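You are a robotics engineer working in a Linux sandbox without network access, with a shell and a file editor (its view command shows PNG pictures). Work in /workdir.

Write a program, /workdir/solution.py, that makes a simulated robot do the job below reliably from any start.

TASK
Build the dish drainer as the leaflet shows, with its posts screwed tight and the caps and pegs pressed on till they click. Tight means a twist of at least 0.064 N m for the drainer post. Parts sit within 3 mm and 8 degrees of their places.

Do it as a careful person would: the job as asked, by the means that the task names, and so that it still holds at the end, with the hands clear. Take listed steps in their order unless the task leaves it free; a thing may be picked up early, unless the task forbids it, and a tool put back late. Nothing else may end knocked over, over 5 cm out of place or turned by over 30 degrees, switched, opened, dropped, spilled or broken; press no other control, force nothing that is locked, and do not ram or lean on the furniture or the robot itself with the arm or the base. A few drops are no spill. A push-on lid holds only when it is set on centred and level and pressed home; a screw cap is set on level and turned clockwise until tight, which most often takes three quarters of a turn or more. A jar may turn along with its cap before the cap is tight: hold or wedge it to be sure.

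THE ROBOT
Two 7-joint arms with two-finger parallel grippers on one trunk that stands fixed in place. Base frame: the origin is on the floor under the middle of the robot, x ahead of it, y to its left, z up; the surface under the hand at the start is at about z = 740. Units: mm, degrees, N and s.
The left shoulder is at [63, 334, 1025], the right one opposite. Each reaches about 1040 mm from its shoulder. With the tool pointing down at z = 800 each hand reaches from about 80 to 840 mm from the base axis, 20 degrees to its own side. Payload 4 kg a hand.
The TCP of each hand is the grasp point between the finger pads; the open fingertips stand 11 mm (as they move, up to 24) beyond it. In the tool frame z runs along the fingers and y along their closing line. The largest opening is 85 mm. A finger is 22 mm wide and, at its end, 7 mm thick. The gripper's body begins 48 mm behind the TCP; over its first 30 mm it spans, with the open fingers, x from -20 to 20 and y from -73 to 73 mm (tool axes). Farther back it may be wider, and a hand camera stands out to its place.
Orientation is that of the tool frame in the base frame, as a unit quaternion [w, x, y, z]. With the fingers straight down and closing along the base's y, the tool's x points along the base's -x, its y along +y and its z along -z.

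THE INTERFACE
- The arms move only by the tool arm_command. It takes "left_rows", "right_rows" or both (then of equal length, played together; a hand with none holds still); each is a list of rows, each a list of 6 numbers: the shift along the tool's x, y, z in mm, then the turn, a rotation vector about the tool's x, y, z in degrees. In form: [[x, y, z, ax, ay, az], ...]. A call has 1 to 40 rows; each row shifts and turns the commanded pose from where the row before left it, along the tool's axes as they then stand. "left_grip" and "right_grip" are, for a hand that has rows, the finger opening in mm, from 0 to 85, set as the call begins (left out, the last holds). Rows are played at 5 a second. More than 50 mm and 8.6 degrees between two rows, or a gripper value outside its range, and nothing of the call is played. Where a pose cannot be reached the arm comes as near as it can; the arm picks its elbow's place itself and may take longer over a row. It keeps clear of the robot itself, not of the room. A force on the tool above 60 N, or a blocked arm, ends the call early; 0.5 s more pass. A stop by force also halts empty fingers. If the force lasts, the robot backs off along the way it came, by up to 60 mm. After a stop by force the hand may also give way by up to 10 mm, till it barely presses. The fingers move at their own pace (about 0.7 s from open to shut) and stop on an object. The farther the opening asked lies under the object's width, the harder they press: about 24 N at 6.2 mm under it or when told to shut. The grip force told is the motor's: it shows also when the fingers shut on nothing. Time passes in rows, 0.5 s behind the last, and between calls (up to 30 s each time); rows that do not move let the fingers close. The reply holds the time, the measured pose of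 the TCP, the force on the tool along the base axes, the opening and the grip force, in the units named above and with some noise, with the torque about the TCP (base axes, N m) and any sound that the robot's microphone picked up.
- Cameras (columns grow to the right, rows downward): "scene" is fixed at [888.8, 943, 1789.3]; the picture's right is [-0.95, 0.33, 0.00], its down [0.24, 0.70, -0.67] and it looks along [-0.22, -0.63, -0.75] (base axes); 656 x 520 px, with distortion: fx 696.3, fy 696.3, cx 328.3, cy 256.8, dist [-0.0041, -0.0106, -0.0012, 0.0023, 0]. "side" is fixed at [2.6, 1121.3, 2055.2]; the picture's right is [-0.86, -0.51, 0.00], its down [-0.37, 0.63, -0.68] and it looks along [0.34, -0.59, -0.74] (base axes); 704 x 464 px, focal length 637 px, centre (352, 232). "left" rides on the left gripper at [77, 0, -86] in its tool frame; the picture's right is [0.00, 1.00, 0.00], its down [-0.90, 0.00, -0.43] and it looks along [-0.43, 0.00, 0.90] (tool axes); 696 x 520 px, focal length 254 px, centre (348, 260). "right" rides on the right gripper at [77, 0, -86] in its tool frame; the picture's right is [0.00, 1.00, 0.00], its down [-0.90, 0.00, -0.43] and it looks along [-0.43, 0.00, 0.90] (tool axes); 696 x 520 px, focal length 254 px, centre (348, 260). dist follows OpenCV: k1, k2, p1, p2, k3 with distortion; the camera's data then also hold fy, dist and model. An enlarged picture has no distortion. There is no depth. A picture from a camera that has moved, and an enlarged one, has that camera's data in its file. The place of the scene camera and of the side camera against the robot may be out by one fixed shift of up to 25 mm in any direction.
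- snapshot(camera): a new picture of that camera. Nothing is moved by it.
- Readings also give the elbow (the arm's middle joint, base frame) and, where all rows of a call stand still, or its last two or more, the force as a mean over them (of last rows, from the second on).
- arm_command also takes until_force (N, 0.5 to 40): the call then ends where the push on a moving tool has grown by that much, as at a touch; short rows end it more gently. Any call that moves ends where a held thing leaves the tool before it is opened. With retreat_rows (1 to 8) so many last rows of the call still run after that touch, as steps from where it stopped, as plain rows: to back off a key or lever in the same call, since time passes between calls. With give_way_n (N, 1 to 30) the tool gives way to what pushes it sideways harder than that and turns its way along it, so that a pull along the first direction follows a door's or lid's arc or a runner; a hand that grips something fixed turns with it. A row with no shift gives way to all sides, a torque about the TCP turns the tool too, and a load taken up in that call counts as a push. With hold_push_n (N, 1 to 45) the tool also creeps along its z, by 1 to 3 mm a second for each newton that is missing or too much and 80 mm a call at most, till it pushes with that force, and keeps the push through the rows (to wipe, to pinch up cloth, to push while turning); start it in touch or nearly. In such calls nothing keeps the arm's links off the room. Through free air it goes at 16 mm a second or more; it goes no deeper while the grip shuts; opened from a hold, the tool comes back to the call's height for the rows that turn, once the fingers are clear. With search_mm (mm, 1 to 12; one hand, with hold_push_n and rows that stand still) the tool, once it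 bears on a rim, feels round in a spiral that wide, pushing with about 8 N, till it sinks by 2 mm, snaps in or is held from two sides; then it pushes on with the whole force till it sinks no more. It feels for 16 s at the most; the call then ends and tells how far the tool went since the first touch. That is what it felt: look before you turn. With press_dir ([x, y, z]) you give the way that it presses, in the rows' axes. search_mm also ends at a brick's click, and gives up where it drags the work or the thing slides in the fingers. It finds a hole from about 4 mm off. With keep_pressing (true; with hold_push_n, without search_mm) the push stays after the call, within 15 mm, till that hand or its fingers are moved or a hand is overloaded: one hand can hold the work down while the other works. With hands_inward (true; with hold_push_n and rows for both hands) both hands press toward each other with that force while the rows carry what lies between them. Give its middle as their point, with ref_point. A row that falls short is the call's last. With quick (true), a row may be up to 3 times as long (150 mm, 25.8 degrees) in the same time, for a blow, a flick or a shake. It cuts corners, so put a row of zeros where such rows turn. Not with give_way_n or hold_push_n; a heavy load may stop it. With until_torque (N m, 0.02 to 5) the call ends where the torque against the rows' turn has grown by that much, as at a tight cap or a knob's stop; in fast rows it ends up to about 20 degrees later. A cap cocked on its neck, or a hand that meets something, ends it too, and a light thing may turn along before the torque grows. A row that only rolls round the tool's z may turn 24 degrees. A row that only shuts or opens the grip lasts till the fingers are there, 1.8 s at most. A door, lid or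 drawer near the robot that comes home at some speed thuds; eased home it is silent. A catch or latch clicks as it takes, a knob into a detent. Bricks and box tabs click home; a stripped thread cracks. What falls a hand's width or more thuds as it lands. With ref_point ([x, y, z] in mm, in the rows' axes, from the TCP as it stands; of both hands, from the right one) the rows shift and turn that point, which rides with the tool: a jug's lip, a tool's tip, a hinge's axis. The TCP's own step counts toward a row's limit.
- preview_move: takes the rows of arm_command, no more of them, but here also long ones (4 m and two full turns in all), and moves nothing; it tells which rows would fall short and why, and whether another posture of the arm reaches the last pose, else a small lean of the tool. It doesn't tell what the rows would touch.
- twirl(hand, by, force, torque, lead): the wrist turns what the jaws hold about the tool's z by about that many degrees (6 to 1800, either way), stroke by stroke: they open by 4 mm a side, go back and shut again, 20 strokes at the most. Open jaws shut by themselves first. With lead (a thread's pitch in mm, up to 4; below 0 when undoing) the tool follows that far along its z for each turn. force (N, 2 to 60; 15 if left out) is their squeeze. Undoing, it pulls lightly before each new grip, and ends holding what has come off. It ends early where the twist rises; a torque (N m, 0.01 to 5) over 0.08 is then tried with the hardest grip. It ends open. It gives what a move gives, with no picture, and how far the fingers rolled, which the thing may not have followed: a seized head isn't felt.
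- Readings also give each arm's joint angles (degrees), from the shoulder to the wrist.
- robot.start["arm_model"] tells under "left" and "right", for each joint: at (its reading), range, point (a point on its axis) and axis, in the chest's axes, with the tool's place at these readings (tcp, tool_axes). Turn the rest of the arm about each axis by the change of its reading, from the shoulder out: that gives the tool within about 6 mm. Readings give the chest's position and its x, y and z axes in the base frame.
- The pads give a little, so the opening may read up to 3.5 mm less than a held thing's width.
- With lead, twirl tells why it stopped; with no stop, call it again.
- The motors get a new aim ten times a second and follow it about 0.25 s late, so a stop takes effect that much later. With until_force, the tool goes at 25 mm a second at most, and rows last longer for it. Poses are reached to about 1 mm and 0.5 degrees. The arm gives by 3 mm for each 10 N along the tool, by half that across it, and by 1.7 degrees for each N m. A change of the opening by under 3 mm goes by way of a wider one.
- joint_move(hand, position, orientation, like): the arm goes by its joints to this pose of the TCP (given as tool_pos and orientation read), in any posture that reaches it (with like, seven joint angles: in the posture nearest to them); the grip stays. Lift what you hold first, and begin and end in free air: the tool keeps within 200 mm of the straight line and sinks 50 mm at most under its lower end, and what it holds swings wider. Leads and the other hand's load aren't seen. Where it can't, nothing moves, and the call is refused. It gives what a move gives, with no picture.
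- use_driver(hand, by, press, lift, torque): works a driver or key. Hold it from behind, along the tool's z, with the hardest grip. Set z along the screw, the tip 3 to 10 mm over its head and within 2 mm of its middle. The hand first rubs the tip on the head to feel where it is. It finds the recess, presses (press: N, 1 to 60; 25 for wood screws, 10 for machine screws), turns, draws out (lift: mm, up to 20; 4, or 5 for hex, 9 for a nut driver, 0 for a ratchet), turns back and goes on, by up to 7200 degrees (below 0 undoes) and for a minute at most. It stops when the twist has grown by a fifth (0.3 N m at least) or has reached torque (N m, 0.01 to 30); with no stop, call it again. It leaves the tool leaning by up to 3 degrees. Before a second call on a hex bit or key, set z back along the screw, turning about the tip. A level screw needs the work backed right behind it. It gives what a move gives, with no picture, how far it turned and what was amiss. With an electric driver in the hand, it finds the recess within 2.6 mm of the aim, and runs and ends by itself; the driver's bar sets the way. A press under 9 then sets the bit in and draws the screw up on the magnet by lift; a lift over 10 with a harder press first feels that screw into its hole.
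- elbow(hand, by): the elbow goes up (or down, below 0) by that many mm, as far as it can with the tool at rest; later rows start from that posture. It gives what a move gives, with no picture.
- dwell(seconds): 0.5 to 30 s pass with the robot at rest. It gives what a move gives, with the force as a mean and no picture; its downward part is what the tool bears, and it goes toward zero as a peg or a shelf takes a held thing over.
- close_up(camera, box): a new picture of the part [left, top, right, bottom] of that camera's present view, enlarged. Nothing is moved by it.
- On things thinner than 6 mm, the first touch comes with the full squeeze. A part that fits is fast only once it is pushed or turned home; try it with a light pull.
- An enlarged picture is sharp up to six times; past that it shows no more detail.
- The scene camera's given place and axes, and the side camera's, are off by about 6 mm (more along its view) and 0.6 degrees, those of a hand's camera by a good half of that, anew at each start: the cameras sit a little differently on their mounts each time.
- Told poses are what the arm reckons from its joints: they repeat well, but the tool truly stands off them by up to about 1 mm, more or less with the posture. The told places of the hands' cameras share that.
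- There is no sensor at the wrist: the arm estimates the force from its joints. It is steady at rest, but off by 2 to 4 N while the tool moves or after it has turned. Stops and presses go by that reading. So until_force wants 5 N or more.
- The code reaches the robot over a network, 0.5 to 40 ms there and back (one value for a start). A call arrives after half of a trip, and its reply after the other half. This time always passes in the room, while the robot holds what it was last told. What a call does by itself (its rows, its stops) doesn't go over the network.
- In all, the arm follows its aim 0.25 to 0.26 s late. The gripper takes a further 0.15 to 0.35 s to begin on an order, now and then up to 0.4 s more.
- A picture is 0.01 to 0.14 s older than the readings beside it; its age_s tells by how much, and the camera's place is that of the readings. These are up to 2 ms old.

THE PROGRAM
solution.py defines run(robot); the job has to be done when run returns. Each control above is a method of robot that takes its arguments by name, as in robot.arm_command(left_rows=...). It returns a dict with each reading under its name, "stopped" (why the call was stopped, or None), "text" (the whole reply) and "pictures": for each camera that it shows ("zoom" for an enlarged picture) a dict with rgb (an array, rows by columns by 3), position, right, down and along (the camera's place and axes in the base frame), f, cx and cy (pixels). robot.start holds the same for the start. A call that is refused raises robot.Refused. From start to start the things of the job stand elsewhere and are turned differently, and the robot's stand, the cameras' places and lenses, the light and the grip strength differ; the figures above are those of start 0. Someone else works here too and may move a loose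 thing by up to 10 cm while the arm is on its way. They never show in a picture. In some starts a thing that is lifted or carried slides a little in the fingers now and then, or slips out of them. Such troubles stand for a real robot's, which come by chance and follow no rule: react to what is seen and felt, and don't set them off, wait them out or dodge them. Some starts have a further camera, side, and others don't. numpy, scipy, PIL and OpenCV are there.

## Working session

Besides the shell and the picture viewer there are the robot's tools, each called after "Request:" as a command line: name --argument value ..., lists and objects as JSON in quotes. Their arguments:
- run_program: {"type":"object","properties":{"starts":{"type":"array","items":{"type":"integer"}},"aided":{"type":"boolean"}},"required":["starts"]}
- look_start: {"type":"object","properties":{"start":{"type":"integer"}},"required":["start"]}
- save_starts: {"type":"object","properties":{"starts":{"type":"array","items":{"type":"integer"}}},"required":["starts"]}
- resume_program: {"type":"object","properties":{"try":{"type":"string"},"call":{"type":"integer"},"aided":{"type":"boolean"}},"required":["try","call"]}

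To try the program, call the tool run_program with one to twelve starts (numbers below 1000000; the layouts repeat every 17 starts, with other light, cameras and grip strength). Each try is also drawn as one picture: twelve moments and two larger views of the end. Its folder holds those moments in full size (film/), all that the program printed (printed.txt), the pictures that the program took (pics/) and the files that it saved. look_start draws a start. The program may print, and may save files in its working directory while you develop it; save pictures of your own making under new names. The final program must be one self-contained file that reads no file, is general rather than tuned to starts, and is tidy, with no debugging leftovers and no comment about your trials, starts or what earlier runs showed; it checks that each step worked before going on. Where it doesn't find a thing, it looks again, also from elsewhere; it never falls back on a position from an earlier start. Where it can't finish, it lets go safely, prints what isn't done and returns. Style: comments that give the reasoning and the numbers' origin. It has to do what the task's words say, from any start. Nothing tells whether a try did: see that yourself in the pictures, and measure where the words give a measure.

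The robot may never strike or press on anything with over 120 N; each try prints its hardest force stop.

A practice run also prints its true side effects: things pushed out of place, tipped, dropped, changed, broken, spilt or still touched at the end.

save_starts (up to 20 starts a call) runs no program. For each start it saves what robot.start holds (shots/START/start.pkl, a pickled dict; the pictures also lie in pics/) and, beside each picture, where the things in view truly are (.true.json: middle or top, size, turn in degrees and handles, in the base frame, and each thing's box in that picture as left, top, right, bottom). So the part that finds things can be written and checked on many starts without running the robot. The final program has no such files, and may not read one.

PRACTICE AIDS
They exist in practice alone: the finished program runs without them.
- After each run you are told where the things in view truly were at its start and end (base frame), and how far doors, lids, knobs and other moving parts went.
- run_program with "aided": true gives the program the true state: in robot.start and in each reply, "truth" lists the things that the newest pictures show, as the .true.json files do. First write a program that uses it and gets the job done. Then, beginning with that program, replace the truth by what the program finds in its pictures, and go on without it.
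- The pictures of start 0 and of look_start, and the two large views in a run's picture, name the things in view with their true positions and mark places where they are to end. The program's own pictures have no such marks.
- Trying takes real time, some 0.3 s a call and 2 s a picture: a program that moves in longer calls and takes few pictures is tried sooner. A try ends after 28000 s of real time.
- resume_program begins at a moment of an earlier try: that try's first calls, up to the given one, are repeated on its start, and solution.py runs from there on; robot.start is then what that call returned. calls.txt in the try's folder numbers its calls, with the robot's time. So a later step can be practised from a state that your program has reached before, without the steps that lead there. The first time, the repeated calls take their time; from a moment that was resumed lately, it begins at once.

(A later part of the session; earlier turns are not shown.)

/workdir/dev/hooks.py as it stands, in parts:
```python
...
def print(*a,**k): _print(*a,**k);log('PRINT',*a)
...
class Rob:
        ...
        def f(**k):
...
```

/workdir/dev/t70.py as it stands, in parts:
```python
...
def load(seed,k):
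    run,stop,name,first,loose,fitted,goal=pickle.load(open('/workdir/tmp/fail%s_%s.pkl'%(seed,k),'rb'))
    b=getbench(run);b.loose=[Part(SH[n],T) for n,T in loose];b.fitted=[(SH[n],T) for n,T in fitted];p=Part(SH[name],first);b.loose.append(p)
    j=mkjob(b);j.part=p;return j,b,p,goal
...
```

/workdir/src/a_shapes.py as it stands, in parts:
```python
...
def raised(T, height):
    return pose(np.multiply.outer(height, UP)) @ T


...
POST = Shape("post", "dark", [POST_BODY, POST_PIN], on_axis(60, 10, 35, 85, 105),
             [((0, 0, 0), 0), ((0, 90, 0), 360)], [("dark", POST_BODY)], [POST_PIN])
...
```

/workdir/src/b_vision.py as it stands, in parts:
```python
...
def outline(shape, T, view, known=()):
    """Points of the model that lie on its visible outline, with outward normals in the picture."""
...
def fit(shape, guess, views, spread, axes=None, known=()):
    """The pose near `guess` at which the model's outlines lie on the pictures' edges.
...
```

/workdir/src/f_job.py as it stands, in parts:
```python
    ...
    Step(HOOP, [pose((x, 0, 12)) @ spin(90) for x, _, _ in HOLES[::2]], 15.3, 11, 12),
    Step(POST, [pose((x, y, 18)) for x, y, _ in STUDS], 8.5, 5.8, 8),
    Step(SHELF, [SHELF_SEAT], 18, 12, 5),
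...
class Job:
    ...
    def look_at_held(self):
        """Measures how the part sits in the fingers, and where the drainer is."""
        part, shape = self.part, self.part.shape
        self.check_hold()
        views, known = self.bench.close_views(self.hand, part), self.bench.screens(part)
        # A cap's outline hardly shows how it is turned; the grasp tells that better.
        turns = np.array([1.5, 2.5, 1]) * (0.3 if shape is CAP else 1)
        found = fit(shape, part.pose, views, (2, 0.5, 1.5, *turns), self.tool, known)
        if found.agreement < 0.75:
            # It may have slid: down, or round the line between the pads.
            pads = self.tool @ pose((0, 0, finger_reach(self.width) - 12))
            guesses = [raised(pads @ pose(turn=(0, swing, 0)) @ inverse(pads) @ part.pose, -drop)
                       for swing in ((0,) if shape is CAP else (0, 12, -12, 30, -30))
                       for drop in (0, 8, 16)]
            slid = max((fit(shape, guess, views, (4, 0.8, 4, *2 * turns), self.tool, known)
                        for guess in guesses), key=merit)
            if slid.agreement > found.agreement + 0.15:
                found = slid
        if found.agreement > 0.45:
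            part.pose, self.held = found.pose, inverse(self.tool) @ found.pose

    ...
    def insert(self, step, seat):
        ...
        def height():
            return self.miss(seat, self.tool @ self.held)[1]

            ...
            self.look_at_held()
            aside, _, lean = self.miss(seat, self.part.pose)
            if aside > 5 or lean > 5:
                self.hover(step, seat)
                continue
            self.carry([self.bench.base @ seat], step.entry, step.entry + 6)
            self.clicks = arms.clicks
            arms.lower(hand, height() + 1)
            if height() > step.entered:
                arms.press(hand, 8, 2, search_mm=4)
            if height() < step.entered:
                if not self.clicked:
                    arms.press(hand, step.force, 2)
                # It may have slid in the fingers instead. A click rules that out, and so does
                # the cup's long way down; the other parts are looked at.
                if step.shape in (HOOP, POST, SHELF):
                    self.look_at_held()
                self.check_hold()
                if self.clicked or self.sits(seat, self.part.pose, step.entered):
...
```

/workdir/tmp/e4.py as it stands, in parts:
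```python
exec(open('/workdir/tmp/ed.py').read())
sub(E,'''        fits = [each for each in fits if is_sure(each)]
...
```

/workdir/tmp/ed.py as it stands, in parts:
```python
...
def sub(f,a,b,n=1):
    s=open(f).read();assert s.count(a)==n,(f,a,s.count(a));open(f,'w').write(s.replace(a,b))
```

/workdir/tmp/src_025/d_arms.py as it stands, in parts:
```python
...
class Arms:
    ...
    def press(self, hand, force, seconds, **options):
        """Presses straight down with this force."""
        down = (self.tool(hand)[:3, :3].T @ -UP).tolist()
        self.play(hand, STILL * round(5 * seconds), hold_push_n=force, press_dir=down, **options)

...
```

```bash
cd /workdir && cat src/e_bench.py; cat dev/t87.py | head -80
```

```text
# ---------------------------------------------------------------------------- the bench

# The cup, the tallest thing that stands loose, ends 94 mm above the table. An empty hand keeps
# above that everywhere, as such a thing may have been moved since it was last seen.
CRUISE = TABLE + 95
# A post on its board ends 136 mm above the table, the leaflet 262 mm.
ABOVE_PARTS, ABOVE_ALL = TABLE + 145, TABLE + 255
# Where the left hand looks first (x, y, yaw), and what it looks at next (x, y). The right hand
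# does the same, mirrored, and between them they see the whole table from two sides.
STATIONS = ((430, 475, 90), (540, 285, 90), (430, 125, 270))
TARGETS = ((620, 90), (650, 430), (370, 480), (350, 180))
SHELF_SEAT = pose((89, 0, 128))
COUNTS = {POST: 4, HOOP: 5, SHELF: 1, CUP: 1, CAP: 4, PEG: 2}


class Part:
    """A part that is not fitted yet."""

    def __init__(self, shape, T):
        self.shape, self.pose = shape, T
        self.tries, self.failed = 0, []     # how often it was chosen; grasps that missed it

    @property
    def centre(self):
        return self.shape.centre(self.pose)


def patches(mask, least):
    """The rim of each patch of a mask that has at least so many cells."""
    solid = cv2.morphologyEx(mask.astype(np.uint8), cv2.MORPH_OPEN, np.ones((5, 5)))
    rims = cv2.findContours(solid, cv2.RETR_EXTERNAL, cv2.CHAIN_APPROX_SIMPLE)[0]
    return [rim for rim in rims if cv2.contourArea(rim) > least]


def filled(rims):
    mask = np.zeros(GRID, np.uint8)
    for rim in rims:
        cv2.fillConvexPoly(mask, cv2.convexHull(rim), 1)
    return mask


def ball_around(point, radius):
    directions = block(*[(-1, 0, 1)] * 3)
    return point + radius * directions / np.maximum(norm(directions), 1)[:, None]


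def at_rest(shape, found, views, known, heights):
    """The fitted pose, with what the pictures leave open set by gravity.

    A part that is within 8 degrees and 4 mm of resting on level ground is fitted anew as resting
    there. So is one that seems to float: behind the tray's wall, whose edge passes for its own, it
    looks up to 20 mm too high. Else, one that is nearly upright, as in a rack, is set upright."""
    T, middle = upright_frame(shape, found.pose), pose(shape.centre(found.pose))
    for (rest, _), turn in itertools.product(shape.rests, EITHER_WAY):
        up = (T @ spin(turn))[:3, :3] @ rest[2, :3]
        level = middle @ pose(turn=np.degrees(np.cross(up, UP))) @ inverse(middle) @ T
        level = shape.set_down(level, heights[cell_of(moved(level, shape.cores))].max())
        sunk = middle[2, 3] - shape.centre(level)[2]
        if angle_between(up, UP) < 8 and -4 < sunk < 20:
            aside = max(2, sunk / 2)
            again = fit(shape, level, views, (aside, aside, 0.1, 0.1, 0.1, 2), known=known)
            if again.agreement > found.agreement - 0.1 * (sunk < 4):
                return again.pose
    if lean_of(T) < 3 and shape is not SHELF:
        T = middle @ spin(yaw_of(T)) @ pose(-shape.middle)
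    return shape.set_down(T, max(moved(T, shape.vertices)[:, 2].min(), TABLE))


class Bench:
    """What is known of the table and the things on it, and the looking that finds it out."""

    def __init__(self, arms):
        self.arms = arms
        self.table = around((480, 0), 900)
        self.ground = np.full(GRID, ABOVE_ALL, np.float32)
        self.base = self.leaflet = None
        self.strayed = False    # whether the drainer may be elsewhere by now
        self.searching = False  # whether the hands are out looking for a missing thing
        self.loose = []         # parts
        self.fitted = []        # (shape, pose on the base)
        self.busy = None        # the hand that holds something
        self.unreached = []     # (hand, pose) of viewpoints that an arm failed to get to

    # -- the room

    def parts(self, shape):
        return [part for part in self.loose if part.shape is shape]

    def things(self, without=None):
        things = [(part.shape, part.pose) for part in self.loose if part is not without]
        if self.base is not None:
            things += [(BASE, self.base)] + [(shape, self.base @ T) for shape, T in self.fitted]
        if self.leaflet is not None:
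            things.append((LEAFLET, self.leaflet))
        return things

    def terrain(self, without=None):
        return Terrain(self.ground, self.things(without))

    def airspace(self):
        """The terrain for an empty hand. A missing part may stand anywhere, also on the drainer."""
        things = self.things()
        if self.searching:
            things += [(shape, raised(self.base @ T, 70)) for shape, T in self.fitted]
        return Terrain(np.maximum(self.ground, ABOVE_PARTS if self.searching else CRUISE), things)

    def screens(self, part=None):
        """The pieces of other things that may hide this part or be taken for it.

        Parts show well on the light base and shelf, and may fall on them. But the shelf's lips
        mirror the dark table, and the tray's walls hide what lies beside them. A search with no
        guess also has to keep off the slots of the shelf, while that lies on the table."""
        pieces = []
        for shape, T in self.things(part):
            own = shape.solids
            if shape is SHELF and (part or T[2, 3] > CRUISE):
                own = LIPS
            elif shape is BASE:
                beside = part and part.centre[2] < TABLE + 28 and not self.is_on_tray(part, 0)
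                own = TRAY_WALLS if beside else []
            pieces += [moved(T, piece) for piece in own]
        return pieces

    def is_on_tray(self, part, margin):
        return (np.abs(moved(inverse(self.base), [part.centre])[0, :2]) - margin < (160, 110)).all()

    def traps(self, without):
        """How hard a part is to get back from each place that it may fall on: 1 for tall things
        and the table's edge, 3 for the gaps between tall things and the shelf's hole."""
        tall = (self.terrain(without).heights > TABLE + 40).astype(np.uint8)
        gaps = (1 - widened(1 - widened(tall, 24), 26)) & (1 - tall)
        hole = tall & around((self.base @ SHELF_SEAT)[:3, 3], 27)
        return np.maximum(tall | widened(1 - self.table, 24), 3 * (gaps | hole))

    def gaps(self, hand, way):
        return arm_gap(hand, way, self.arms.tool(OTHER[hand]))

    def fly(self, hand, goal, opening, part, load):
        """Gets the other hand out of the way and goes to a pose; tells whether it got there."""
        arms, other, airspace = self.arms, OTHER[hand], self.airspace()
        way = arms.way_to(hand, goal)
        if part:
            way = detour(hand, way, load, self.traps(part))
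        if self.busy != other and self.gaps(hand, way).min() < ARM_GAP:
            arms.travel(other, arms.way_to(other, PARKED[other]), airspace)
        return arms.travel(hand, way, self.terrain(part) if part else airspace, opening, load)

    def move(self, hand, goal, opening=None, part=None, held=None):
        """Takes a hand to a pose. It may hold a part, at the pose `held` in its tool frame."""
        load = moved(held, shape_points(part.shape)) if part else None
        for attempt in range(3):
            if self.arms.is_wound(hand) and (attempt or not part):
                if self.fly(hand, PARKED[hand], None, part, load):
                    self.arms.unwind(hand)
            if self.fly(hand, goal, opening, part, load):
                return
        raise Setback(f"the {hand} hand does not reach its goal")

    # -- looking

    def go_and_face(self, hands, target, distance, dislike, without=None):
        """Takes the hand that can do so best to where it sees the target; returns it, or None."""
        heights, airspace = self.terrain(without).heights, self.airspace()
        options = []
        for hand in hands:
            tools, sights = viewpoints(hand, target, distance)
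            if len(tools):
                rays = target - sights[:, None] * np.arange(25.0, distance, 3)[:, None]
                hidden = (rays[..., 2] < heights[cell_of(rays)]).any(1)
                costs = (effort(hand, self.arms.tool(hand), tools) + 0.3 * strain(hand, tools)
                         + 6 * hidden + dislike(tools, sights))
                options += [(cost, hand, tool) for cost, tool in zip(costs, tools)]
        for _, hand, tool in sorted(options, key=lambda option: option[0]):
            if airspace.hand_clearance(tool, 85, 14) > 18 and all(
                    side != hand or apart(tool, old)[0] > 100 for side, old in self.unreached):
                gaps = self.gaps(hand, self.arms.way_to(hand, tool))
                if self.busy != OTHER[hand] or gaps.min() >= min(ARM_GAP, gaps[0]):
                    self.unreached.append((hand, tool))
                    self.move(hand, tool, 85)
                    self.unreached.pop()
                    return hand
        return None

    def views_of(self, target, radius, count, distance, without=None, hands=HANDS, rolled=False):
        """Pictures of a spot: first a steep one, then others from directions unlike those so far.

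        The table should be behind it, as a dark part doesn't show against the robot's stand."""
        views = []

        def dislike(tools, sights):
            behind = target + sights * (TABLE - 35 - target[2]) / np.minimum(sights[:, 2:], -0.1)
            cost = 3.0 * (self.table[cell_of(behind)] == 0)
            cost += 0 if views else angle_between(sights, -UP) / 8
            for view in views:
                cost += np.maximum(40 - angle_between(sights, target - view.eye[:3, 3]), 0) / 6
                if rolled:
                    cost += np.maximum(80 - apart(tools @ CAMERA, view.eye)[1], 0) / 12
            return cost

        for _ in range(count):
            hand = self.go_and_face(hands, target, distance, dislike, without)
            if hand is None:
                break
            views.append(self.arms.look(hand, ball_around(target, radius)))
            hands = (hand,)
        return views

    def overview(self):
        views = []
        for hand, (x, y, yaw) in itertools.product(HANDS, STATIONS):
            self.move(hand, pose((x, y * SIDE[hand], 1030)) @ spin(yaw * SIDE[hand]) @ DOWN, 85)
            views.append(self.arms.look(hand))
        return views

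    def second_overview(self):
        return [view for hand, (x, y) in itertools.product(HANDS, TARGETS) for view in
                self.views_of(np.array([x, y * SIDE[hand], TABLE]), 500, 1, 390, hands=(hand,))]

    def look_round(self, near=None, radius=0):
        """Sets of pictures, each with the area to search: around a place, then everywhere."""
        def nearby():
            return self.views_of(np.r_[near[:2], TABLE + 30], radius, 3, 350)

        for look in (nearby, self.overview, self.second_overview)[near is None:]:
            self.searching = True
            try:
                views = look()
            finally:
                self.searching = False
            yield views, self.table & around(near, radius + 40) if look is nearby else self.table

    # -- the first survey

    def survey(self):
        """Finds the base, the cameras' errors, the table, the leaflet and the parts."""
        views = []
        for more, area in self.look_round():
            views += more
            if self.find_drainer(views, area) and self.calibrate(views) and self.map_table(views):
                break
        else:
            raise Setback("the base, the table or the leaflet was not found")
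        self.ground = np.maximum(self.ground, ABOVE_PARTS)
        holes = moved(self.base, HOLES).mean(0)
        closer = [view for hand in HANDS
                  for view in self.views_of(holes, 110, 3, 285, hands=(hand,), rolled=True)]
        views += self.second_overview()
        if not (self.calibrate(views + closer) and self.map_table(views)):
            raise Setback("the base or the leaflet was not seen again")
        self.loose = []
        for shape, count in COUNTS.items():
            found = find(shape, views, self.table, self.table, self.screens(), count)
            self.loose += [Part(shape, each.pose) for each in found]
        self.map_racks()
        # A part that isn't known is an obstacle that isn't known, so it is sought at once.
        for shape, count in COUNTS.items():
            for _ in range(count - len(self.parts(shape))):
                self.seek(shape, itertools.chain([(views, self.table)], self.look_round()))

    def calibrate(self, views):
        fits = [(view, fit(BASE, self.base, [view], (4, 4, 3, 0.3, 0.3, 1))) for view in views]
        sightings = [(view, each.pose) for view, each in fits
                     if is_sure(each) and len(outline(HOLES_ALONE, each.pose, view).points) > 20]
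        if sightings:
            self.base = calibrate(sightings)
        return bool(sightings)

    def map_table(self, views):
        """Maps the green table top, the wooden boards on it, and the leaflet."""
        green = patches(Evidence(views, "table").at(TABLE) > 0.7, 2000)
        if not green:
            return False
        table = widened(filled([np.concatenate(green)]), 12)
        lattice = np.zeros_like(table)
        lattice[::5, ::5] = table[::5, ::5]
        guesses = candidates(LEAFLET, Evidence(views, "plain"), LEAFLET.rests, [TABLE], lattice, 1)
        if not guesses:
            return False
        wood = patches(Evidence(views, "board").at(BOARD) * table > 0.5, 500)
        boards = filled(cv2.boxPoints(cv2.minAreaRect(rim)).astype(np.int32) for rim in wood)
        # The table stands in a corner, so walls are taken to be 50 mm beyond all but its near edge.
        room = widened(np.maximum.accumulate(table[::-1])[::-1], 38)
        self.table = table
        self.ground = np.float32(np.where(room, np.where(widened(boards, 2), BOARD, TABLE), WALL))
        self.leaflet = fit(LEAFLET, guesses[0], views, (6, 6, 2, 0.2, 2, 1.5)).pose
        return True

    def map_racks(self):
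        """The hoops stand in two rails 14 mm high, and the posts on pins."""
        racks = {HOOP: [block((x - 10, x + 10), (-26, 26), (0, 15)) for x in (-45, 45)],
                 POST: [turned((5, 0), (5, 11))]}
        for shape, pieces in racks.items():
            rack = Shape("rack", "plain", pieces)
            for part in self.parts(shape):
                draw_heights(self.ground, rack, rack.set_down(levelled(part.pose), BOARD))

    # -- loose parts

    def is_taken(self, shape, T, part):
        """Whether another part of this kind is known to be at this pose."""
        return any(kind is shape and norm(shape.centre(T) - shape.centre(other)) < 12
                   for kind, other in self.things(part))

    def sightings(self, shape, views, area, part=None):
        """Where these views show such a part, however it lies; the surest first."""
        heights = np.where(self.table, self.terrain(part).heights, -np.inf)
        found = find(shape, views, self.table, area, self.screens(part), 6, heights)
        return [each for each in found if not self.is_taken(shape, each.pose, part)]

    def examine(self, part):
        """Looks closely at a part from two sides; tells whether it is there."""
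        shape, known = part.shape, self.screens(part)
        views = self.views_of(part.centre, shape.radius + 8, 2, 215 + shape.radius / 2, part)
        if not views:
            return False
        best = fit(shape, part.pose, views, (3, 3, 3, 3, 3, 3), known=known)
        if best.agreement < 0.75:
            area = around(part.centre, shape.radius + 20)
            best = max([best] + self.sightings(shape, views, area, part), key=merit)
        if shape is CAP:
            best = refit_cap(best, views)
        if (self.is_taken(shape, best.pose, part) or best.count < 20
                or trust(shape, best, views) < 0.9):
            return False
        if shape is POST and 70 < lean_of(best.pose) < 110:
            best = best._replace(pose=pin_end(best.pose, views))
        part.pose = at_rest(shape, best, views, known, self.terrain(part).heights)
        return True

    def seek(self, shape, looks):
        """One more loose part of a kind, hinted at by these looks and then examined, or None."""
        for views, area in looks:
            for each in self.sightings(shape, views, area)[:3] if views else ():
                part = Part(shape, each.pose)
                self.loose.append(part)
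                if self.examine(part):
                    return part
                self.loose.remove(part)
        return None

    def locate(self, part):
        """The part with its pose renewed. It may have fallen, or been moved by 100 mm."""
        airborne = self.terrain(part).clearance(part.pose, shape_points(part.shape)) > 10
        if not airborne and self.examine(part):
            return part
        self.loose.remove(part)
        return self.seek(part.shape, self.look_round(part.centre, 120 + part.shape.radius))

    # -- the drainer

    def marker(self):
        """The shape by which the drainer is known at this stage, and its pose on the base."""
        if any(shape is SHELF for shape, _ in self.fitted):
            return SHELF, SHELF_SEAT
        firm = {HOOP: HOOP_ANKLES, POST: [POST_BODY]}
        marks = [("dark", moved(T, piece)) for shape, T in self.fitted for piece in firm[shape]]
        screens = [piece for shape, T in self.fitted for piece in shape.pieces(T)]
        marks += [(colour, piece) for colour, piece in BASE.marks if piece is TRAY
                  or all(abs(piece[0, 0] - T[0, 3]) > 10 for _, T in self.fitted)]
        return Shape("drainer", "dark", [TRAY], marks=marks, screens=screens), np.eye(4)

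    def find_drainer(self, views, area):
        """Looks for the drainer anywhere in the area; tells whether it was found."""
        shape, seat = self.marker()
        clue = SHELF if shape is SHELF else BASE
        # The holes look the same from both ends; the tray's outline tells which end is which.
        # The shelf doesn't tell, but a drainer that is pushed aside isn't turned round.
        middle = clue.cores.mean(0) * (1, 1, 0)
        ends = np.eye(4), pose(middle) @ spin(180) @ pose(-middle)
        fits = [fit(shape, guess @ end, [view], (4, 4, 2, 0.3, 0.3, 2)) for view in views
                for guess in candidates(clue, Evidence([view], "dark"), clue.rests,
                                        [TABLE + seat[2, 3]], area, 2) for end in ends
                if clue is BASE or apart(guess @ end, self.base)[1] < 90]
        if self.base is not None:
            fits += [fit(shape, self.base @ seat, [view], (4, 4, 2, 0.3, 0.3, 2)) for view in views]
        fits = [each for each in fits if is_sure(each)]
        if fits:
            self.base, self.strayed = max(fits, key=merit).pose @ inverse(seat), False
        return bool(fits)

    def seek_drainer(self):
        if not any(self.find_drainer(*look) for look in self.look_round(self.base[:3, 3], 300)):
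            raise Setback("the drainer was not found")

    def base_in(self, view, load):
        """The base's pose as this view shows it, or None. It slides a little when worked on."""
        shape, seat = self.marker()
        known = load + [piece for part in self.loose for piece in part.shape.pieces(part.pose)]
        known += [piece for other, T in self.fitted if other in (CAP, PEG, CUP)
                  for piece in other.pieces(self.base @ T)]
        start = pose((*self.base[:2, 3], TABLE)) @ spin(yaw_of(self.base)) @ seat
        for slid in (2, 7):
            found = fit(shape, start, [view], (slid, slid, 0.4, 0.05, 0.05, slid / 3), known=known)
            if found.agreement > 0.6 and found.count > 25:
                return found.pose @ inverse(seat)
        return None

    def post_watcher(self, hand, part, target):
        """Sets the other hand where it sees the target from the side, across the working hand's
        fingers but 35 degrees off, so that hoops in a row do not cover each other."""
        closing = self.arms.tool(hand)[:3, 1] * (1, 1, 0)

        def dislike(_, sights):
            aside = angle_between(sights * (1, 1, 0), closing)
            return (np.abs(np.minimum(aside, 180 - aside) - 35) / 12
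                    + np.maximum(55 - angle_between(sights, -UP), 0) / 5)

        self.go_and_face((OTHER[hand],), target, 370, dislike, part)

    def close_views(self, hand, part):
        """Pictures of a part over the drainer, from both hands. They renew the base's pose."""
        corners, load = moved(part.pose, part.shape.vertices), part.shape.pieces(part.pose)
        shape, seat = self.marker()
        wide, near = self.arms.look(hand), self.arms.look(hand, corners)
        drainer = moved(self.base @ seat, 0.9 * shape.vertices)
        side = self.arms.look(OTHER[hand], np.r_[corners, drainer])
        side.hand_pieces += wide.hand_pieces
        own, other = self.base_in(wide, load), self.base_in(side, load)
        self.strayed = own is None and other is None
        if self.strayed:
            if not self.find_drainer([wide, self.arms.look(OTHER[hand])], self.table):
                raise Setback("the drainer is not where it was")
            return [near]
        self.base = other if own is None else own
        if other is None:
            return [near]
        # The arms' errors differ by a millimetre or so; the base ties them together.
        side.told = self.base @ inverse(other) @ side.told
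        return [near, side]
exec(open('/workdir/dev/lib.py').read())
out=pickle.load(open('/workdir/tmp/posts.pkl','rb'))[int(sys.argv[1])::2];R=[]
for o in out:
    try: F=getf(o[0],o[1])
    except Exception as e: continue
    off=lambda T:o[2]-(F['axes'][2,3]-T[2,3])-758
    fs=[fit(POST,raised(F['guess'],-d),F['views'],(2,.5,1.5,1.5,2.5,1),F['axes'],F['known']) for d in (0,5,10,15)]
    R.append((o,[(f.agreement,f.count,off(f.pose)) for f in fs]))
pickle.dump(R,open('/workdir/tmp/posts%s.pkl'%sys.argv[1],'wb'))
```

```bash
cd /workdir && cat dev/t86.py; cat > dev/t88.py <<'EOF'
import pickle,numpy as np
R=pickle.load(open('/workdir/tmp/posts0.pkl','rb'))+pickle.load(open('/workdir/tmp/posts1.pkl','rb'))
print(len(R))
for o,fs in R:
    a=[f[0] for f in fs]
    if a[0]<0.9 or max(a)-a[0]>0.02 or fs[0][2]>5.5:
        print(o[0],o[1],[round(float(x),1) if isinstance(x,(float,np.floating)) else x for x in o[2:]],' | '.join('%.2f %d %.1f'%f for f in fs))
EOF
python3 dev/t88.py
```

```text
# first look at a held post, and the touch that followed -> tmp/posts.pkl
exec(open('/workdir/dev/lib.py').read());import re
out=[]
for r in sorted(glob.glob('/workdir/runs/01[4-9]*')+glob.glob('/workdir/runs/02*')):
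    run=os.path.basename(r)
    if not os.path.exists(r+'/log.txt'): continue
    L=open(r+'/log.txt').read().split('\n');fresh=False;cur=None
    for i,l in enumerate(L):
        if 'take/take' in l: fresh=True;cur=None
        m=re.search(r'fit#(\d+) look_at_held post',l)
        if m and fresh: cur=int(m[1]);fresh=False
        elif m: cur=None
        if cur and 'lower/insert' in l:
            z=float(re.search(r'\[ *([-\d.]+) +([-\d.]+) +([-\d.]+) *\]',l)[3]);F=pickle.load(open(f'{r}/f/{cur:04d}.pkl','rb'))
            nxt=[x for x in L[i+1:i+3] if 'press/insert' in x];srch=bool(nxt) and 'search_mm' in nxt[0]
            off=lambda T:z-(F['axes'][2,3]-T[2,3])-758
            out.append((run,cur,z,'TOUCH' in l or 'changed by' in l,srch,off(F['guess']),off(F['pose']),180-lean_of(F['axes']),len(F['views'])));cur=None
pickle.dump(out,open('/workdir/tmp/posts.pkl','wb'))
a=np.array([o[5:] for o in out]);print(len(out),'kin',np.percentile(a[:,0],[5,25,50,75,95]),'vis',np.percentile(a[:,1],[5,25,50,75,95]))
for o in out:
    if o[4] or abs(o[5]-np.median(a[:,0]))>1.6 or abs(o[6]-np.median(a[:,0]))>1.6: print(o[0],o[1],o[3],'search' if o[4] else '','kin %.1f vis %.1f tilt %.0f views %d'%o[5:])
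126
015_start21 150 [872.1, True, False, 3.2, 5.3, 10.1, 2] 0.82 44 5.4 | 0.89 48 5.2 | 0.72 40 -5.0 | 0.68 38 -10.1
015_start21 172 [871.1, True, False, 2.7, 2.4, 0.4, 2] 0.90 83 2.1 | 0.88 81 1.4 | 0.88 82 -0.3 | 0.76 74 -10.4
015_start23 88 [871.5, False, False, 3.2, 1.0, 0.8, 2] 0.90 79 2.2 | 0.90 79 -0.2 | 0.91 80 -1.3 | 0.75 66 -7.0
016_start23 127 [871.9, False, False, 3.1, 3.2, 0.5, 2] 0.98 92 3.1 | 1.00 94 3.0 | 0.83 81 -5.4 | 0.81 78 -10.0
016_start50 133 [871.5, True, False, 3.0, 2.5, 0.3, 2] 0.89 83 2.6 | 0.90 85 2.2 | 0.88 84 -1.5 | 0.71 69 -11.0
017_start5 93 [872.0, True, False, 3.6, 4.5, 0.2, 2] 0.89 83 4.5 | 0.93 89 3.9 | 0.77 74 -4.4 | 0.69 68 -11.4
017_start8 169 [871.1, True, False, 2.6, 4.1, 0.5, 2] 0.89 81 4.2 | 0.91 82 4.0 | 0.81 76 -5.3 | 0.69 65 -12.4
017_start8 191 [872.1, True, False, 3.8, 3.2, 0.6, 2] 0.81 67 3.2 | 0.82 65 -2.8 | 0.82 66 -5.7 | 0.80 61 -10.7
018_start1 125 [871.3, True, False, 2.8, 3.9, 0.2, 2] 0.89 82 3.8 | 0.91 84 3.7 | 0.86 77 -3.6 | 0.79 71 -5.3
018_start13 110 [870.3, True, False, 2.1, 3.9, 0.4, 2] 0.90 71 3.9 | 0.94 74 3.6 | 0.81 61 -3.7 | 0.75 58 -9.6
018_start34 88 [871.1, False, False, 2.3, 2.4, 20.1, 2] 0.95 63 2.5 | 0.97 64 2.3 | 0.81 55 -3.3 | 0.71 50 -9.3
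018_start41 88 [871.9, True, False, 3.3, 4.8, 0.3, 2] 0.96 100 4.9 | 0.99 103 4.8 | 0.99 102 4.5 | 0.74 80 -11.2
018_start41 110 [870.6, True, False, 3.1, 3.3, 0.4, 2] 0.80 81 3.9 | 0.84 83 -0.1 | 0.81 82 -2.8 | 0.75 75 -7.5
018_start44 139 [872.5, False, False, 2.8, 2.0, 10.6, 2] 0.85 62 2.1 | 0.95 67 1.8 | 0.86 62 -0.7 | 0.78 58 -6.8
018_start48 122 [872.2, False, False, 3.3, 3.7, 9.6, 2] 0.96 76 3.6 | 0.97 76 3.4 | 0.98 78 2.8 | 0.82 67 -10.0
018_start6 119 [871.2, False, False, 2.4, 3.1, 0.4, 2] 0.98 92 3.1 | 1.00 95 3.0 | 0.80 78 -5.0 | 0.78 78 -11.3
025_start1015 88 [871.4, False, False, 3.0, 1.2, 0.4, 2] 0.86 81 1.2 | 0.89 84 0.8 | 0.87 80 -3.3 | 0.78 75 -10.2
025_start1016 88 [872.2, True, True, 3.4, 6.7, 0.1, 2] 0.88 83 6.7 | 0.78 75 -1.4 | 0.73 73 -7.3 | 0.73 74 -9.3
025_start1017 128 [873.0, True, False, 4.6, 5.3, 10.2, 2] 0.87 66 5.3 | 0.90 69 5.1 | 0.74 60 -3.8 | 0.75 60 -6.3
025_start1037 99 [870.1, True, False, 1.7, 3.6, 20.4, 2] 0.89 34 3.6 | 0.83 32 3.2 | 0.67 28 -5.3 | 0.49 23 -13.7
025_start1037 137 [872.3, True, False, 3.4, 4.4, 10.4, 2] 0.86 57 4.4 | 0.88 59 4.1 | 0.74 52 -1.6 | 0.67 46 -9.5
025_start52 100 [871.2, True, False, 3.8, 4.5, 20.2, 2] 0.81 54 4.5 | 0.76 53 4.0 | 0.70 48 -6.0 | 0.70 49 -6.9
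025_start55 199 [871.5, True, False, 2.5, 4.1, 0.3, 2] 0.86 81 4.1 | 0.83 77 2.1 | 0.85 78 -0.5 | 0.66 62 -12.5
025_start58 136 [872.7, True, False, 3.5, 4.2, 9.5, 2] 0.78 81 4.2 | 0.80 81 2.5 | 0.68 69 -2.0 | 0.69 69 -6.0
025_start67 113 [873.1, True, False, 4.9, 3.9, 0.4, 2] 0.96 85 3.9 | 0.99 87 3.8 | 0.98 86 3.6 | 0.84 78 -8.6
015_start23 125 [871.9, False, False, 3.1, 3.1, 0.4, 2] 0.95 79 3.1 | 0.98 82 3.0 | 0.97 82 2.9 | 0.75 67 -9.3
016_start18 108 [872.3, False, False, 3.8, 4.1, 19.9, 2] 0.90 63 4.1 | 0.92 64 3.9 | 0.75 54 -4.6 | 0.71 53 -10.8
016_start23 112 [874.3, False, False, 5.3, 3.0, 0.3, 2] 0.90 79 2.9 | 0.91 80 -0.7 | 0.91 81 -2.5 | 0.86 75 -3.7
016_start31 131 [870.7, True, False, 1.9, 3.4, 0.1, 2] 0.88 76 3.2 | 0.90 79 2.6 | 0.79 69 -4.0 | 0.71 62 -9.9
016_start50 118 [871.9, False, False, 4.0, 3.2, 19.6, 2] 0.91 65 3.3 | 0.95 68 3.1 | 0.91 64 3.0 | 0.72 55 -10.9
016_start50 147 [883.3, True, True, 14.5, 9.6, 10.7, 2] 0.87 68 9.5 | 0.96 75 4.5 | 0.98 77 3.2 | 0.97 75 3.0
017_start5 107 [853.9, True, True, 7.4, 8.2, 44.8, 2] 0.77 48 8.2 | 0.82 51 8.1 | 0.57 33 -0.9 | 0.63 36 -5.8
017_start8 248 [853.4, True, False, 3.8, 4.2, 44.6, 2] 0.85 54 4.3 | 0.79 50 3.8 | 0.63 38 -4.4 | 0.66 42 -13.8
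018_start1 99 [871.7, True, False, 3.8, 4.4, 20.4, 2] 0.86 57 4.5 | 0.73 49 -0.9 | 0.69 47 -4.7 | 0.56 38 -9.3
018_start12 99 [872.3, False, False, 2.9, 3.1, 10.2, 2] 0.86 66 2.8 | 0.87 67 1.0 | 0.79 63 -4.5 | 0.73 60 -11.0
018_start34 137 [870.2, False, False, 1.5, 3.6, 9.6, 2] 0.83 65 3.6 | 0.84 68 2.4 | 0.72 59 -5.4 | 0.61 49 -11.2
018_start37 121 [871.0, False, False, 2.3, 3.7, 0.3, 2] 0.97 88 3.6 | 1.00 89 3.5 | 0.79 73 -7.5 | 0.76 71 -13.0
018_start38 182 [876.4, True, False, 7.0, 4.2, 0.3, 2] 0.94 87 4.3 | 0.99 92 3.9 | 0.94 87 2.9 | 0.73 70 -7.8
018_start41 99 [872.7, True, False, 4.4, 5.1, 0.5, 2] 0.87 84 5.0 | 0.88 84 4.7 | 0.80 77 -5.9 | 0.73 71 -9.5
018_start41 121 [870.7, True, False, 2.1, 4.6, 9.9, 2] 0.84 88 0.8 | 0.84 90 -0.2 | 0.83 86 -1.1 | 0.67 71 -12.6
018_start44 113 [869.5, True, False, 3.5, 4.7, 30.2, 2] 0.73 38 4.2 | 0.72 36 3.6 | 0.69 36 -4.9 | 0.45 28 -13.7
018_start45 106 [871.3, True, False, 2.6, 5.6, 0.3, 2] 0.96 89 5.8 | 0.94 87 4.3 | 0.76 74 -6.9 | 0.74 72 -10.9
018_start45 128 [870.1, True, False, 2.2, 3.7, 0.4, 2] 0.92 82 3.8 | 0.95 84 3.2 | 0.84 75 -3.6 | 0.78 72 -8.4
018_start48 88 [872.9, False, False, 3.4, 2.8, 9.9, 2] 0.98 79 2.8 | 0.97 79 2.7 | 1.00 82 2.6 | 0.72 63 -10.2
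025_start1003 122 [873.5, True, False, 5.3, 3.9, 9.7, 2] 0.79 59 3.9 | 0.89 66 3.6 | 0.79 60 -1.4 | 0.70 53 -5.9
025_start1016 140 [881.8, True, True, 13.4, 9.5, 0.1, 2] 0.83 68 9.5 | 0.97 82 3.8 | 0.97 83 3.7 | 0.98 82 3.5
025_start1017 89 [871.8, True, True, 3.1, 7.3, 10.7, 2] 0.92 71 7.3 | 0.87 69 2.6 | 0.89 69 2.2 | 0.68 57 -11.7
025_start1037 126 [871.1, False, False, 1.8, 3.9, 9.8, 2] 0.96 83 3.9 | 1.00 87 3.7 | 0.82 71 -3.9 | 0.76 67 -7.3
025_start52 88 [870.8, False, False, 2.7, 2.4, 20.5, 2] 0.80 54 2.4 | 0.77 52 2.4 | 0.69 49 -6.8 | 0.62 44 -12.0
025_start55 166 [876.3, True, False, 7.4, 5.2, 10.2, 2] 0.87 46 5.2 | 0.89 49 5.0 | 0.92 51 4.8 | 0.68 38 -6.2
025_start58 110 [871.6, True, False, 2.8, 3.6, 0.3, 2] 0.71 63 3.6 | 0.73 65 3.1 | 0.66 57 -7.2 | 0.59 53 -11.1
025_start67 99 [872.1, True, True, 3.3, 6.2, 20.3, 2] 0.86 53 6.2 | 0.84 52 -0.1 | 0.81 53 -5.7 | 0.76 50 -11.2
```

```bash
cd /workdir && grep -n "def merit" -A6 src/b_vision.py; cat tmp/ed.py; cat > tmp/e1.py <<'EOF'
exec(open('/workdir/tmp/ed.py').read())
sub(F,'''        found = fit(shape, part.pose, views, (2, 0.5, 1.5, *turns), self.tool, known)
        if found.agreement < 0.75:
''','''        close, wide = (2, 0.5, 1.5, *turns), (4, 0.8, 4, *2 * turns)
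        found = fit(shape, part.pose, views, close, self.tool, known)

        def improved(guesses, spread, gain):
            best = max((fit(shape, guess, views, spread, self.tool, known) for guess in guesses),
                       key=merit)
            return best if best.agreement > found.agreement + gain else found

        if shape is POST:
            # If it has slid down, its sides fit as well as before. Only its ends tell, and they
            # are an eighth of its outline.
            found = improved(raised(part.pose, (-5, -10, -15)), close, 0.07)
        if found.agreement < 0.75:
''')
sub(F,'''            slid = max((fit(shape, guess, views, (4, 0.8, 4, *2 * turns), self.tool, known)
                        for guess in guesses), key=merit)
            if slid.agreement > found.agreement + 0.15:
                found = slid
''','''            found = improved(guesses, wide, 0.15)
''')
sub(F,"8.5, 5.8, 8),","8.5, 7.5, 8),")
sub(F,'''            if height() > step.entered:
                arms.press(hand, 8, 2, search_mm=4)
''','''            # A post finds its pointed stud by itself; feeling round would only drag the base.
            if height() > step.entered and step.shape is not POST:
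                arms.press(hand, 8, 2, search_mm=4)
''')
EOF
python3 tmp/e1.py; awk 'length>100{print FILENAME": "FNR}' src/*.py; grep -n "def look_at_held" -A34 src/f_job.py; cat dev/hooks.py | head -120
```

```text
160:def merit(found):
161-    """Good agreement over few points may be chance, so the count weighs in."""
162-    return found.agreement * np.sqrt(found.count)
163-
164-
165-def trust(shape, found, views):
166-    """Shadows and the edges of other things can match 0.55 of a part's outline, or 0.75 where
A,B,C,D,E,F=['/workdir/src/'+x for x in('a_shapes.py','b_vision.py','c_plan.py','d_arms.py','e_bench.py','f_job.py')]
def sub(f,a,b,n=1):
    s=open(f).read();assert s.count(a)==n,(f,a,s.count(a));open(f,'w').write(s.replace(a,b))
239:    def look_at_held(self):
240-        """Measures how the part sits in the fingers, and where the drainer is."""
241-        part, shape = self.part, self.part.shape
242-        self.check_hold()
243-        views, known = self.bench.close_views(self.hand, part), self.bench.screens(part)
244-        # A cap's outline hardly shows how it is turned; the grasp tells that better.
245-        turns = np.array([1.5, 2.5, 1]) * (0.3 if shape is CAP else 1)
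246-        close, wide = (2, 0.5, 1.5, *turns), (4, 0.8, 4, *2 * turns)
247-        found = fit(shape, part.pose, views, close, self.tool, known)
248-
249-        def improved(guesses, spread, gain):
250-            best = max((fit(shape, guess, views, spread, self.tool, known) for guess in guesses),
251-                       key=merit)
252-            return best if best.agreement > found.agreement + gain else found
253-
254-        if shape is POST:
255-            # If it has slid down, its sides fit as well as before. Only its ends tell, and they
256-            # are an eighth of its outline.
257-            found = improved(raised(part.pose, (-5, -10, -15)), close, 0.07)
258-        if found.agreement < 0.75:
259-            # It may have slid: down, or round the line between the pads.
260-            pads = self.tool @ pose((0, 0, finger_reach(self.width) - 12))
261-            guesses = [raised(pads @ pose(turn=(0, swing, 0)) @ inverse(pads) @ part.pose, -drop)
262-                       for swing in ((0,) if shape is CAP else (0, 12, -12, 30, -30))
263-                       for drop in (0, 8, 16)]
264-            found = improved(guesses, wide, 0.15)
265-        if found.agreement > 0.45:
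266-            part.pose, self.held = found.pose, inverse(self.tool) @ found.pose
267-
268-    def let_go(self):
269-        self.part.pose = self.tool @ self.held
270-        self.arms.set_fingers(self.hand, self.width + LEAVE_GAP)
271-        self.bench.busy = None
272-        self.arms.rise(self.hand, 45)
273-


# ======== DEV HOOKS
import pickle, os, time, sys, json, traceback, inspect, gzip
np.set_printoptions(precision=1, suppress=True, linewidth=200)
class D: n=0; t=0; pic=0; job=None; fit=0; views=[]; quiet=0; t0=time.time(); takes={}
LOG=open('log.txt','w',buffering=1)
def log(*a): _print('%4d %6.1f'%(D.n,D.t),*a,file=LOG)
_print=print
def print(*a,**k): _print(*a,**k);log('PRINT',*a)
def ps(T): return '%s %s'%(T[:3,3],turn_of(T))
def tl(T):
    t,y=tilt_and_yaw(T);return '%s y%.0f t%s'%(T[:3,3],y,t[:2].round())
class Rob:
    def __init__(s,r): s.r=r;s.start=r.start;s.Refused=r.Refused
    def __getattr__(s,name):
        def f(**k):
            r=getattr(s.r,name)(**k);D.n+=1
            if name not in('snapshot','close_up'):
                D.t=r['t'];h=k.get('hand') or ('left' if 'left_rows' in k else 'right')
                ex=[l for l in r['text'].split('\n') if not l.startswith(('left_','right_','chest','t:')) and 'joints allow' not in l]
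                w,x,y,z=r[h+'_orientation'];T=pose(r[h+'_tool_pos'],Rotation.from_quat([x,y,z,w]).as_rotvec(degrees=True))
                st=[fr.function for fr in inspect.stack(0)[2:9] if fr.function not in('ask','call','play','follow')][:2]
                log(h[0],'/'.join(st),len(k.get(h+'_rows',[])) or name,{a:b for a,b in k.items() if a in('hold_push_n','search_mm',h+'_grip')} or '',tl(T),'F',r[h+'_contact_force'],'w',r[h+'_gripper_width'],r[h+'_finger_force'],'j7 %.0f ey %.0f j1 %.0f'%(r[h+'_joint angles'][6],r[h+'_elbow'][1],r[h+'_joint angles'][0]),'!! '+' | '.join(ex) if ex else '')
            elif 'heard' in r['text']: log('picture !!',r['text'][-80:])
            return r
        return f
_look=Arms.look
def look(s,hand,points=None):
    v=_look(s,hand,points);v.n=D.n;v.hand=hand
    os.makedirs('v',exist_ok=True)
    pickle.dump(v.__dict__|{'lens':v.lens.__dict__,'signs':None},open('v/%04d.pkl'%D.n,'wb'))
    log('look',hand,'f%.0f'%v.focal);return v
Arms.look=look
SH={s.name:s for s in (BASE,HOOP,POST,CAP,PEG,CUP,SHELF,LEAFLET)}
_fit=fit
def fit(shape,guess,views,spread,axes=None,known=()):
    f=_fit(shape,guess,views,spread,axes,known);who=inspect.stack(0)[1].function
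    if who=='<genexpr>': who='slid'
    if who not in('find','find_drainer','refit_cap'):
        D.fit+=1;d=shape.centre(f.pose)-shape.centre(guess);r=turn_of(f.pose@inverse(guess))
        if axes is not None: d,r=d@axes[:3,:3],r@axes[:3,:3]
        log('  fit#%d'%D.fit,who,shape.name,[v.n for v in views],'a%.2f n%d'%(f.agreement,f.count),'c',shape.centre(f.pose),'lean %.1f'%lean_of(f.pose),'d',d,r)
        os.makedirs('f',exist_ok=True)
        pickle.dump(dict(shape=shape.name,marks=shape.marks if shape.name not in SH else None,screens=shape.screens,guess=guess,views=[(v.n,v.told,v.hand_pieces[8:],v.lens.error) for v in views],spread=spread,axes=axes,known=[k.astype(np.float32) for k in known],pose=f.pose),open('f/%04d.pkl'%D.fit,'wb'))
    return f
def fs(shape,f): return 'a%.2f n%d c%s lean %.0f'%(f.agreement,f.count,shape.centre(f.pose),lean_of(f.pose))
_find=find
def find(shape,views,table,area,known,wanted,heights=None):
    t=time.time();fallen=heights is not None;r=_find(shape,views,table,area,known,wanted,heights)
    log('  find',shape.name,fallen,[v.n for v in views][:4],'%.0fs'%(time.time()-t),' | '.join(fs(shape,f) for f in r));return r
find.__name__='find'
def wrap(cls,name,show):
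    old=getattr(cls,name)
    def new(s,*a,**k):
        t=time.time();r=old(s,*a,**k);log('  >',name,show(s,r,*a,**k),'%.0fs'%(time.time()-t) if name=='plan' else '');return r
    setattr(cls,name,new)
wrap(Bench,'examine',lambda s,r,p:'%s %s c%s lean %.0f yaw %.0f'%(r,p.shape.name,p.centre,lean_of(p.pose),yaw_of(p.pose)))
wrap(Bench,'find_drainer',lambda s,r,*a:'%s %s'%(r,r and ps(s.base)))
wrap(Job,'plan_pull',lambda s,m:m and (m[0],tl(m[1]),m[2][:3,3]))
wrap(Job,'plan_push',lambda s,m:m and (m[0],tl(m[1]),m[2][:3,3]))
wrap(Job,'plan',lambda s,m,goal,entry:m and (m.hand,round(m.cost,1),m.goal is goal or ('RESCUE' if m.goal is None else ps(m.goal)),tl(m.pick),ps(inverse(s.part.pose)@m.pick),m.gap))
wrap(Job,'sits',lambda s,r,seat,T,h=4:'%s %s %s'%(inspect.stack(0)[2].function,r,np.array(s.miss(seat,T))))
def state(j):
    b=j.bench
    return dict(n=D.n,table=b.table,ground=b.ground,base=b.base,leaflet=b.leaflet,loose=[(p.shape.name,p.pose) for p in b.loose],fitted=[(s.name,T) for s,T in b.fitted],lenses={h:l.__dict__ for h,l in j.arms.lenses.items()},clicks=j.arms.clicks,seats={k.name:v for k,v in j.seats.items()})
def restore(j,S):
    b=j.bench;b.table,b.ground,b.base,b.leaflet=S['table'],S['ground'],S['base'],S['leaflet'];D.n=S['n']
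    b.loose=[Part(SH[n],T) for n,T in S['loose']];b.fitted=[(SH[n],T) for n,T in S['fitted']];j.clicks=j.arms.clicks=S.get('clicks',0)
    for h in HANDS: j.arms.lenses[h].__dict__.update(S['lenses'][h])
    D.skip=len(b.fitted);j.prepare=lambda:None;j.seats={SH[k]:v for k,v in S['seats'].items()} if 'seats' in S else {t.shape:t.seats for t in STEPS}
D.skip=0
_install=Job.install
class Stop(BaseException): pass
def install(s,step,seat):
    D.number=seat
    if D.skip: D.skip-=1;return
    pickle.dump(state(s),gzip.open('state%04d.gz'%D.n,'wb'))
    log('==== install',step.shape.name,len(s.bench.fitted),'real %.0f'%(time.time()-D.t0))
    if not s.bench.fitted: log('parts',*['\n      %s %s lean %.0f'%(p.shape.name,p.centre,lean_of(p.pose)) for p in s.bench.loose],'\n base',ps(s.bench.base),'leaflet',ps(s.bench.leaflet),[ps(l.error) for l in s.arms.lenses.values()])
    if len(s.bench.fitted)>=CFG.get('stop',99): raise Stop
    if step.shape.name in CFG.get('omit',()): return
    if CFG.get('flip')==len(s.bench.fitted):
        CFG['flip']=None
        for h in HANDS:
            s.bench.move(h,PARKED[h]);n=s.arms.now;J=n[h+'_joint angles'];log('flip from',J)
            s.arms.call('joint_move',hand=h,position=n[h+'_tool_pos'],orientation=n[h+'_orientation'],like=[150,-5,-170,J[3],0,J[5],J[6]]);log('flipped',s.arms.now[h+'_joint angles'])
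    return _install(s,step,seat)
Job.install=install
_take=Job.take
D.pending=D.frac=None;D.dropped=[]
def take(s,move):
    _take(s,move);key=(s.part.shape.name,D.number)
    if list(CFG.get('drop',{}).get(key[0],())).count(D.number)>D.dropped.count(key):
        D.dropped.append(key);g=np.random.default_rng([int(abs(s.tool[0,3]*1000)),CFG.get('seed',0)]);D.frac=g.uniform(*CFG.get('frac',(0.05,1)))
Job.take=take
_travel=Arms.travel
def travel(s,hand,way,terrain,opening=None,load=None):
    if load is not None and D.frac is not None:
        D.pending=int(D.frac*(len(rows_through(flight(hand,way,terrain,round(s.opening(hand)),load),LADEN))+1));D.frac=None
    return _travel(s,hand,way,terrain,opening,load)
Arms.travel=travel
_follow=Arms.follow
def follow(s,hand,poses,pace,opening=None,rest=0):
    j=D.job
    if D.pending is not None and j.bench.busy==hand:
        rows=rows_through(np.array([s.tool(hand),*poses]),pace)
        if len(rows)>D.pending:
            k,D.pending=D.pending,None
            if k: s.play(hand,rows[:k])
            log('DROP',j.part.shape.name,'at',j.part.shape.centre(s.tool(hand)@j.held))
            s.play(hand,rows[k:k+4],j.width+7);s.set_fingers(hand,0)
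            raise Setback('injected drop')
        D.pending-=len(rows)
    return _follow(s,hand,poses,pace,opening,rest)
Arms.follow=follow
_let=Job.let_go
def let_go(s): D.pending=D.frac=None;_let(s)
Job.let_go=let_go
_persist=Job.persist
```

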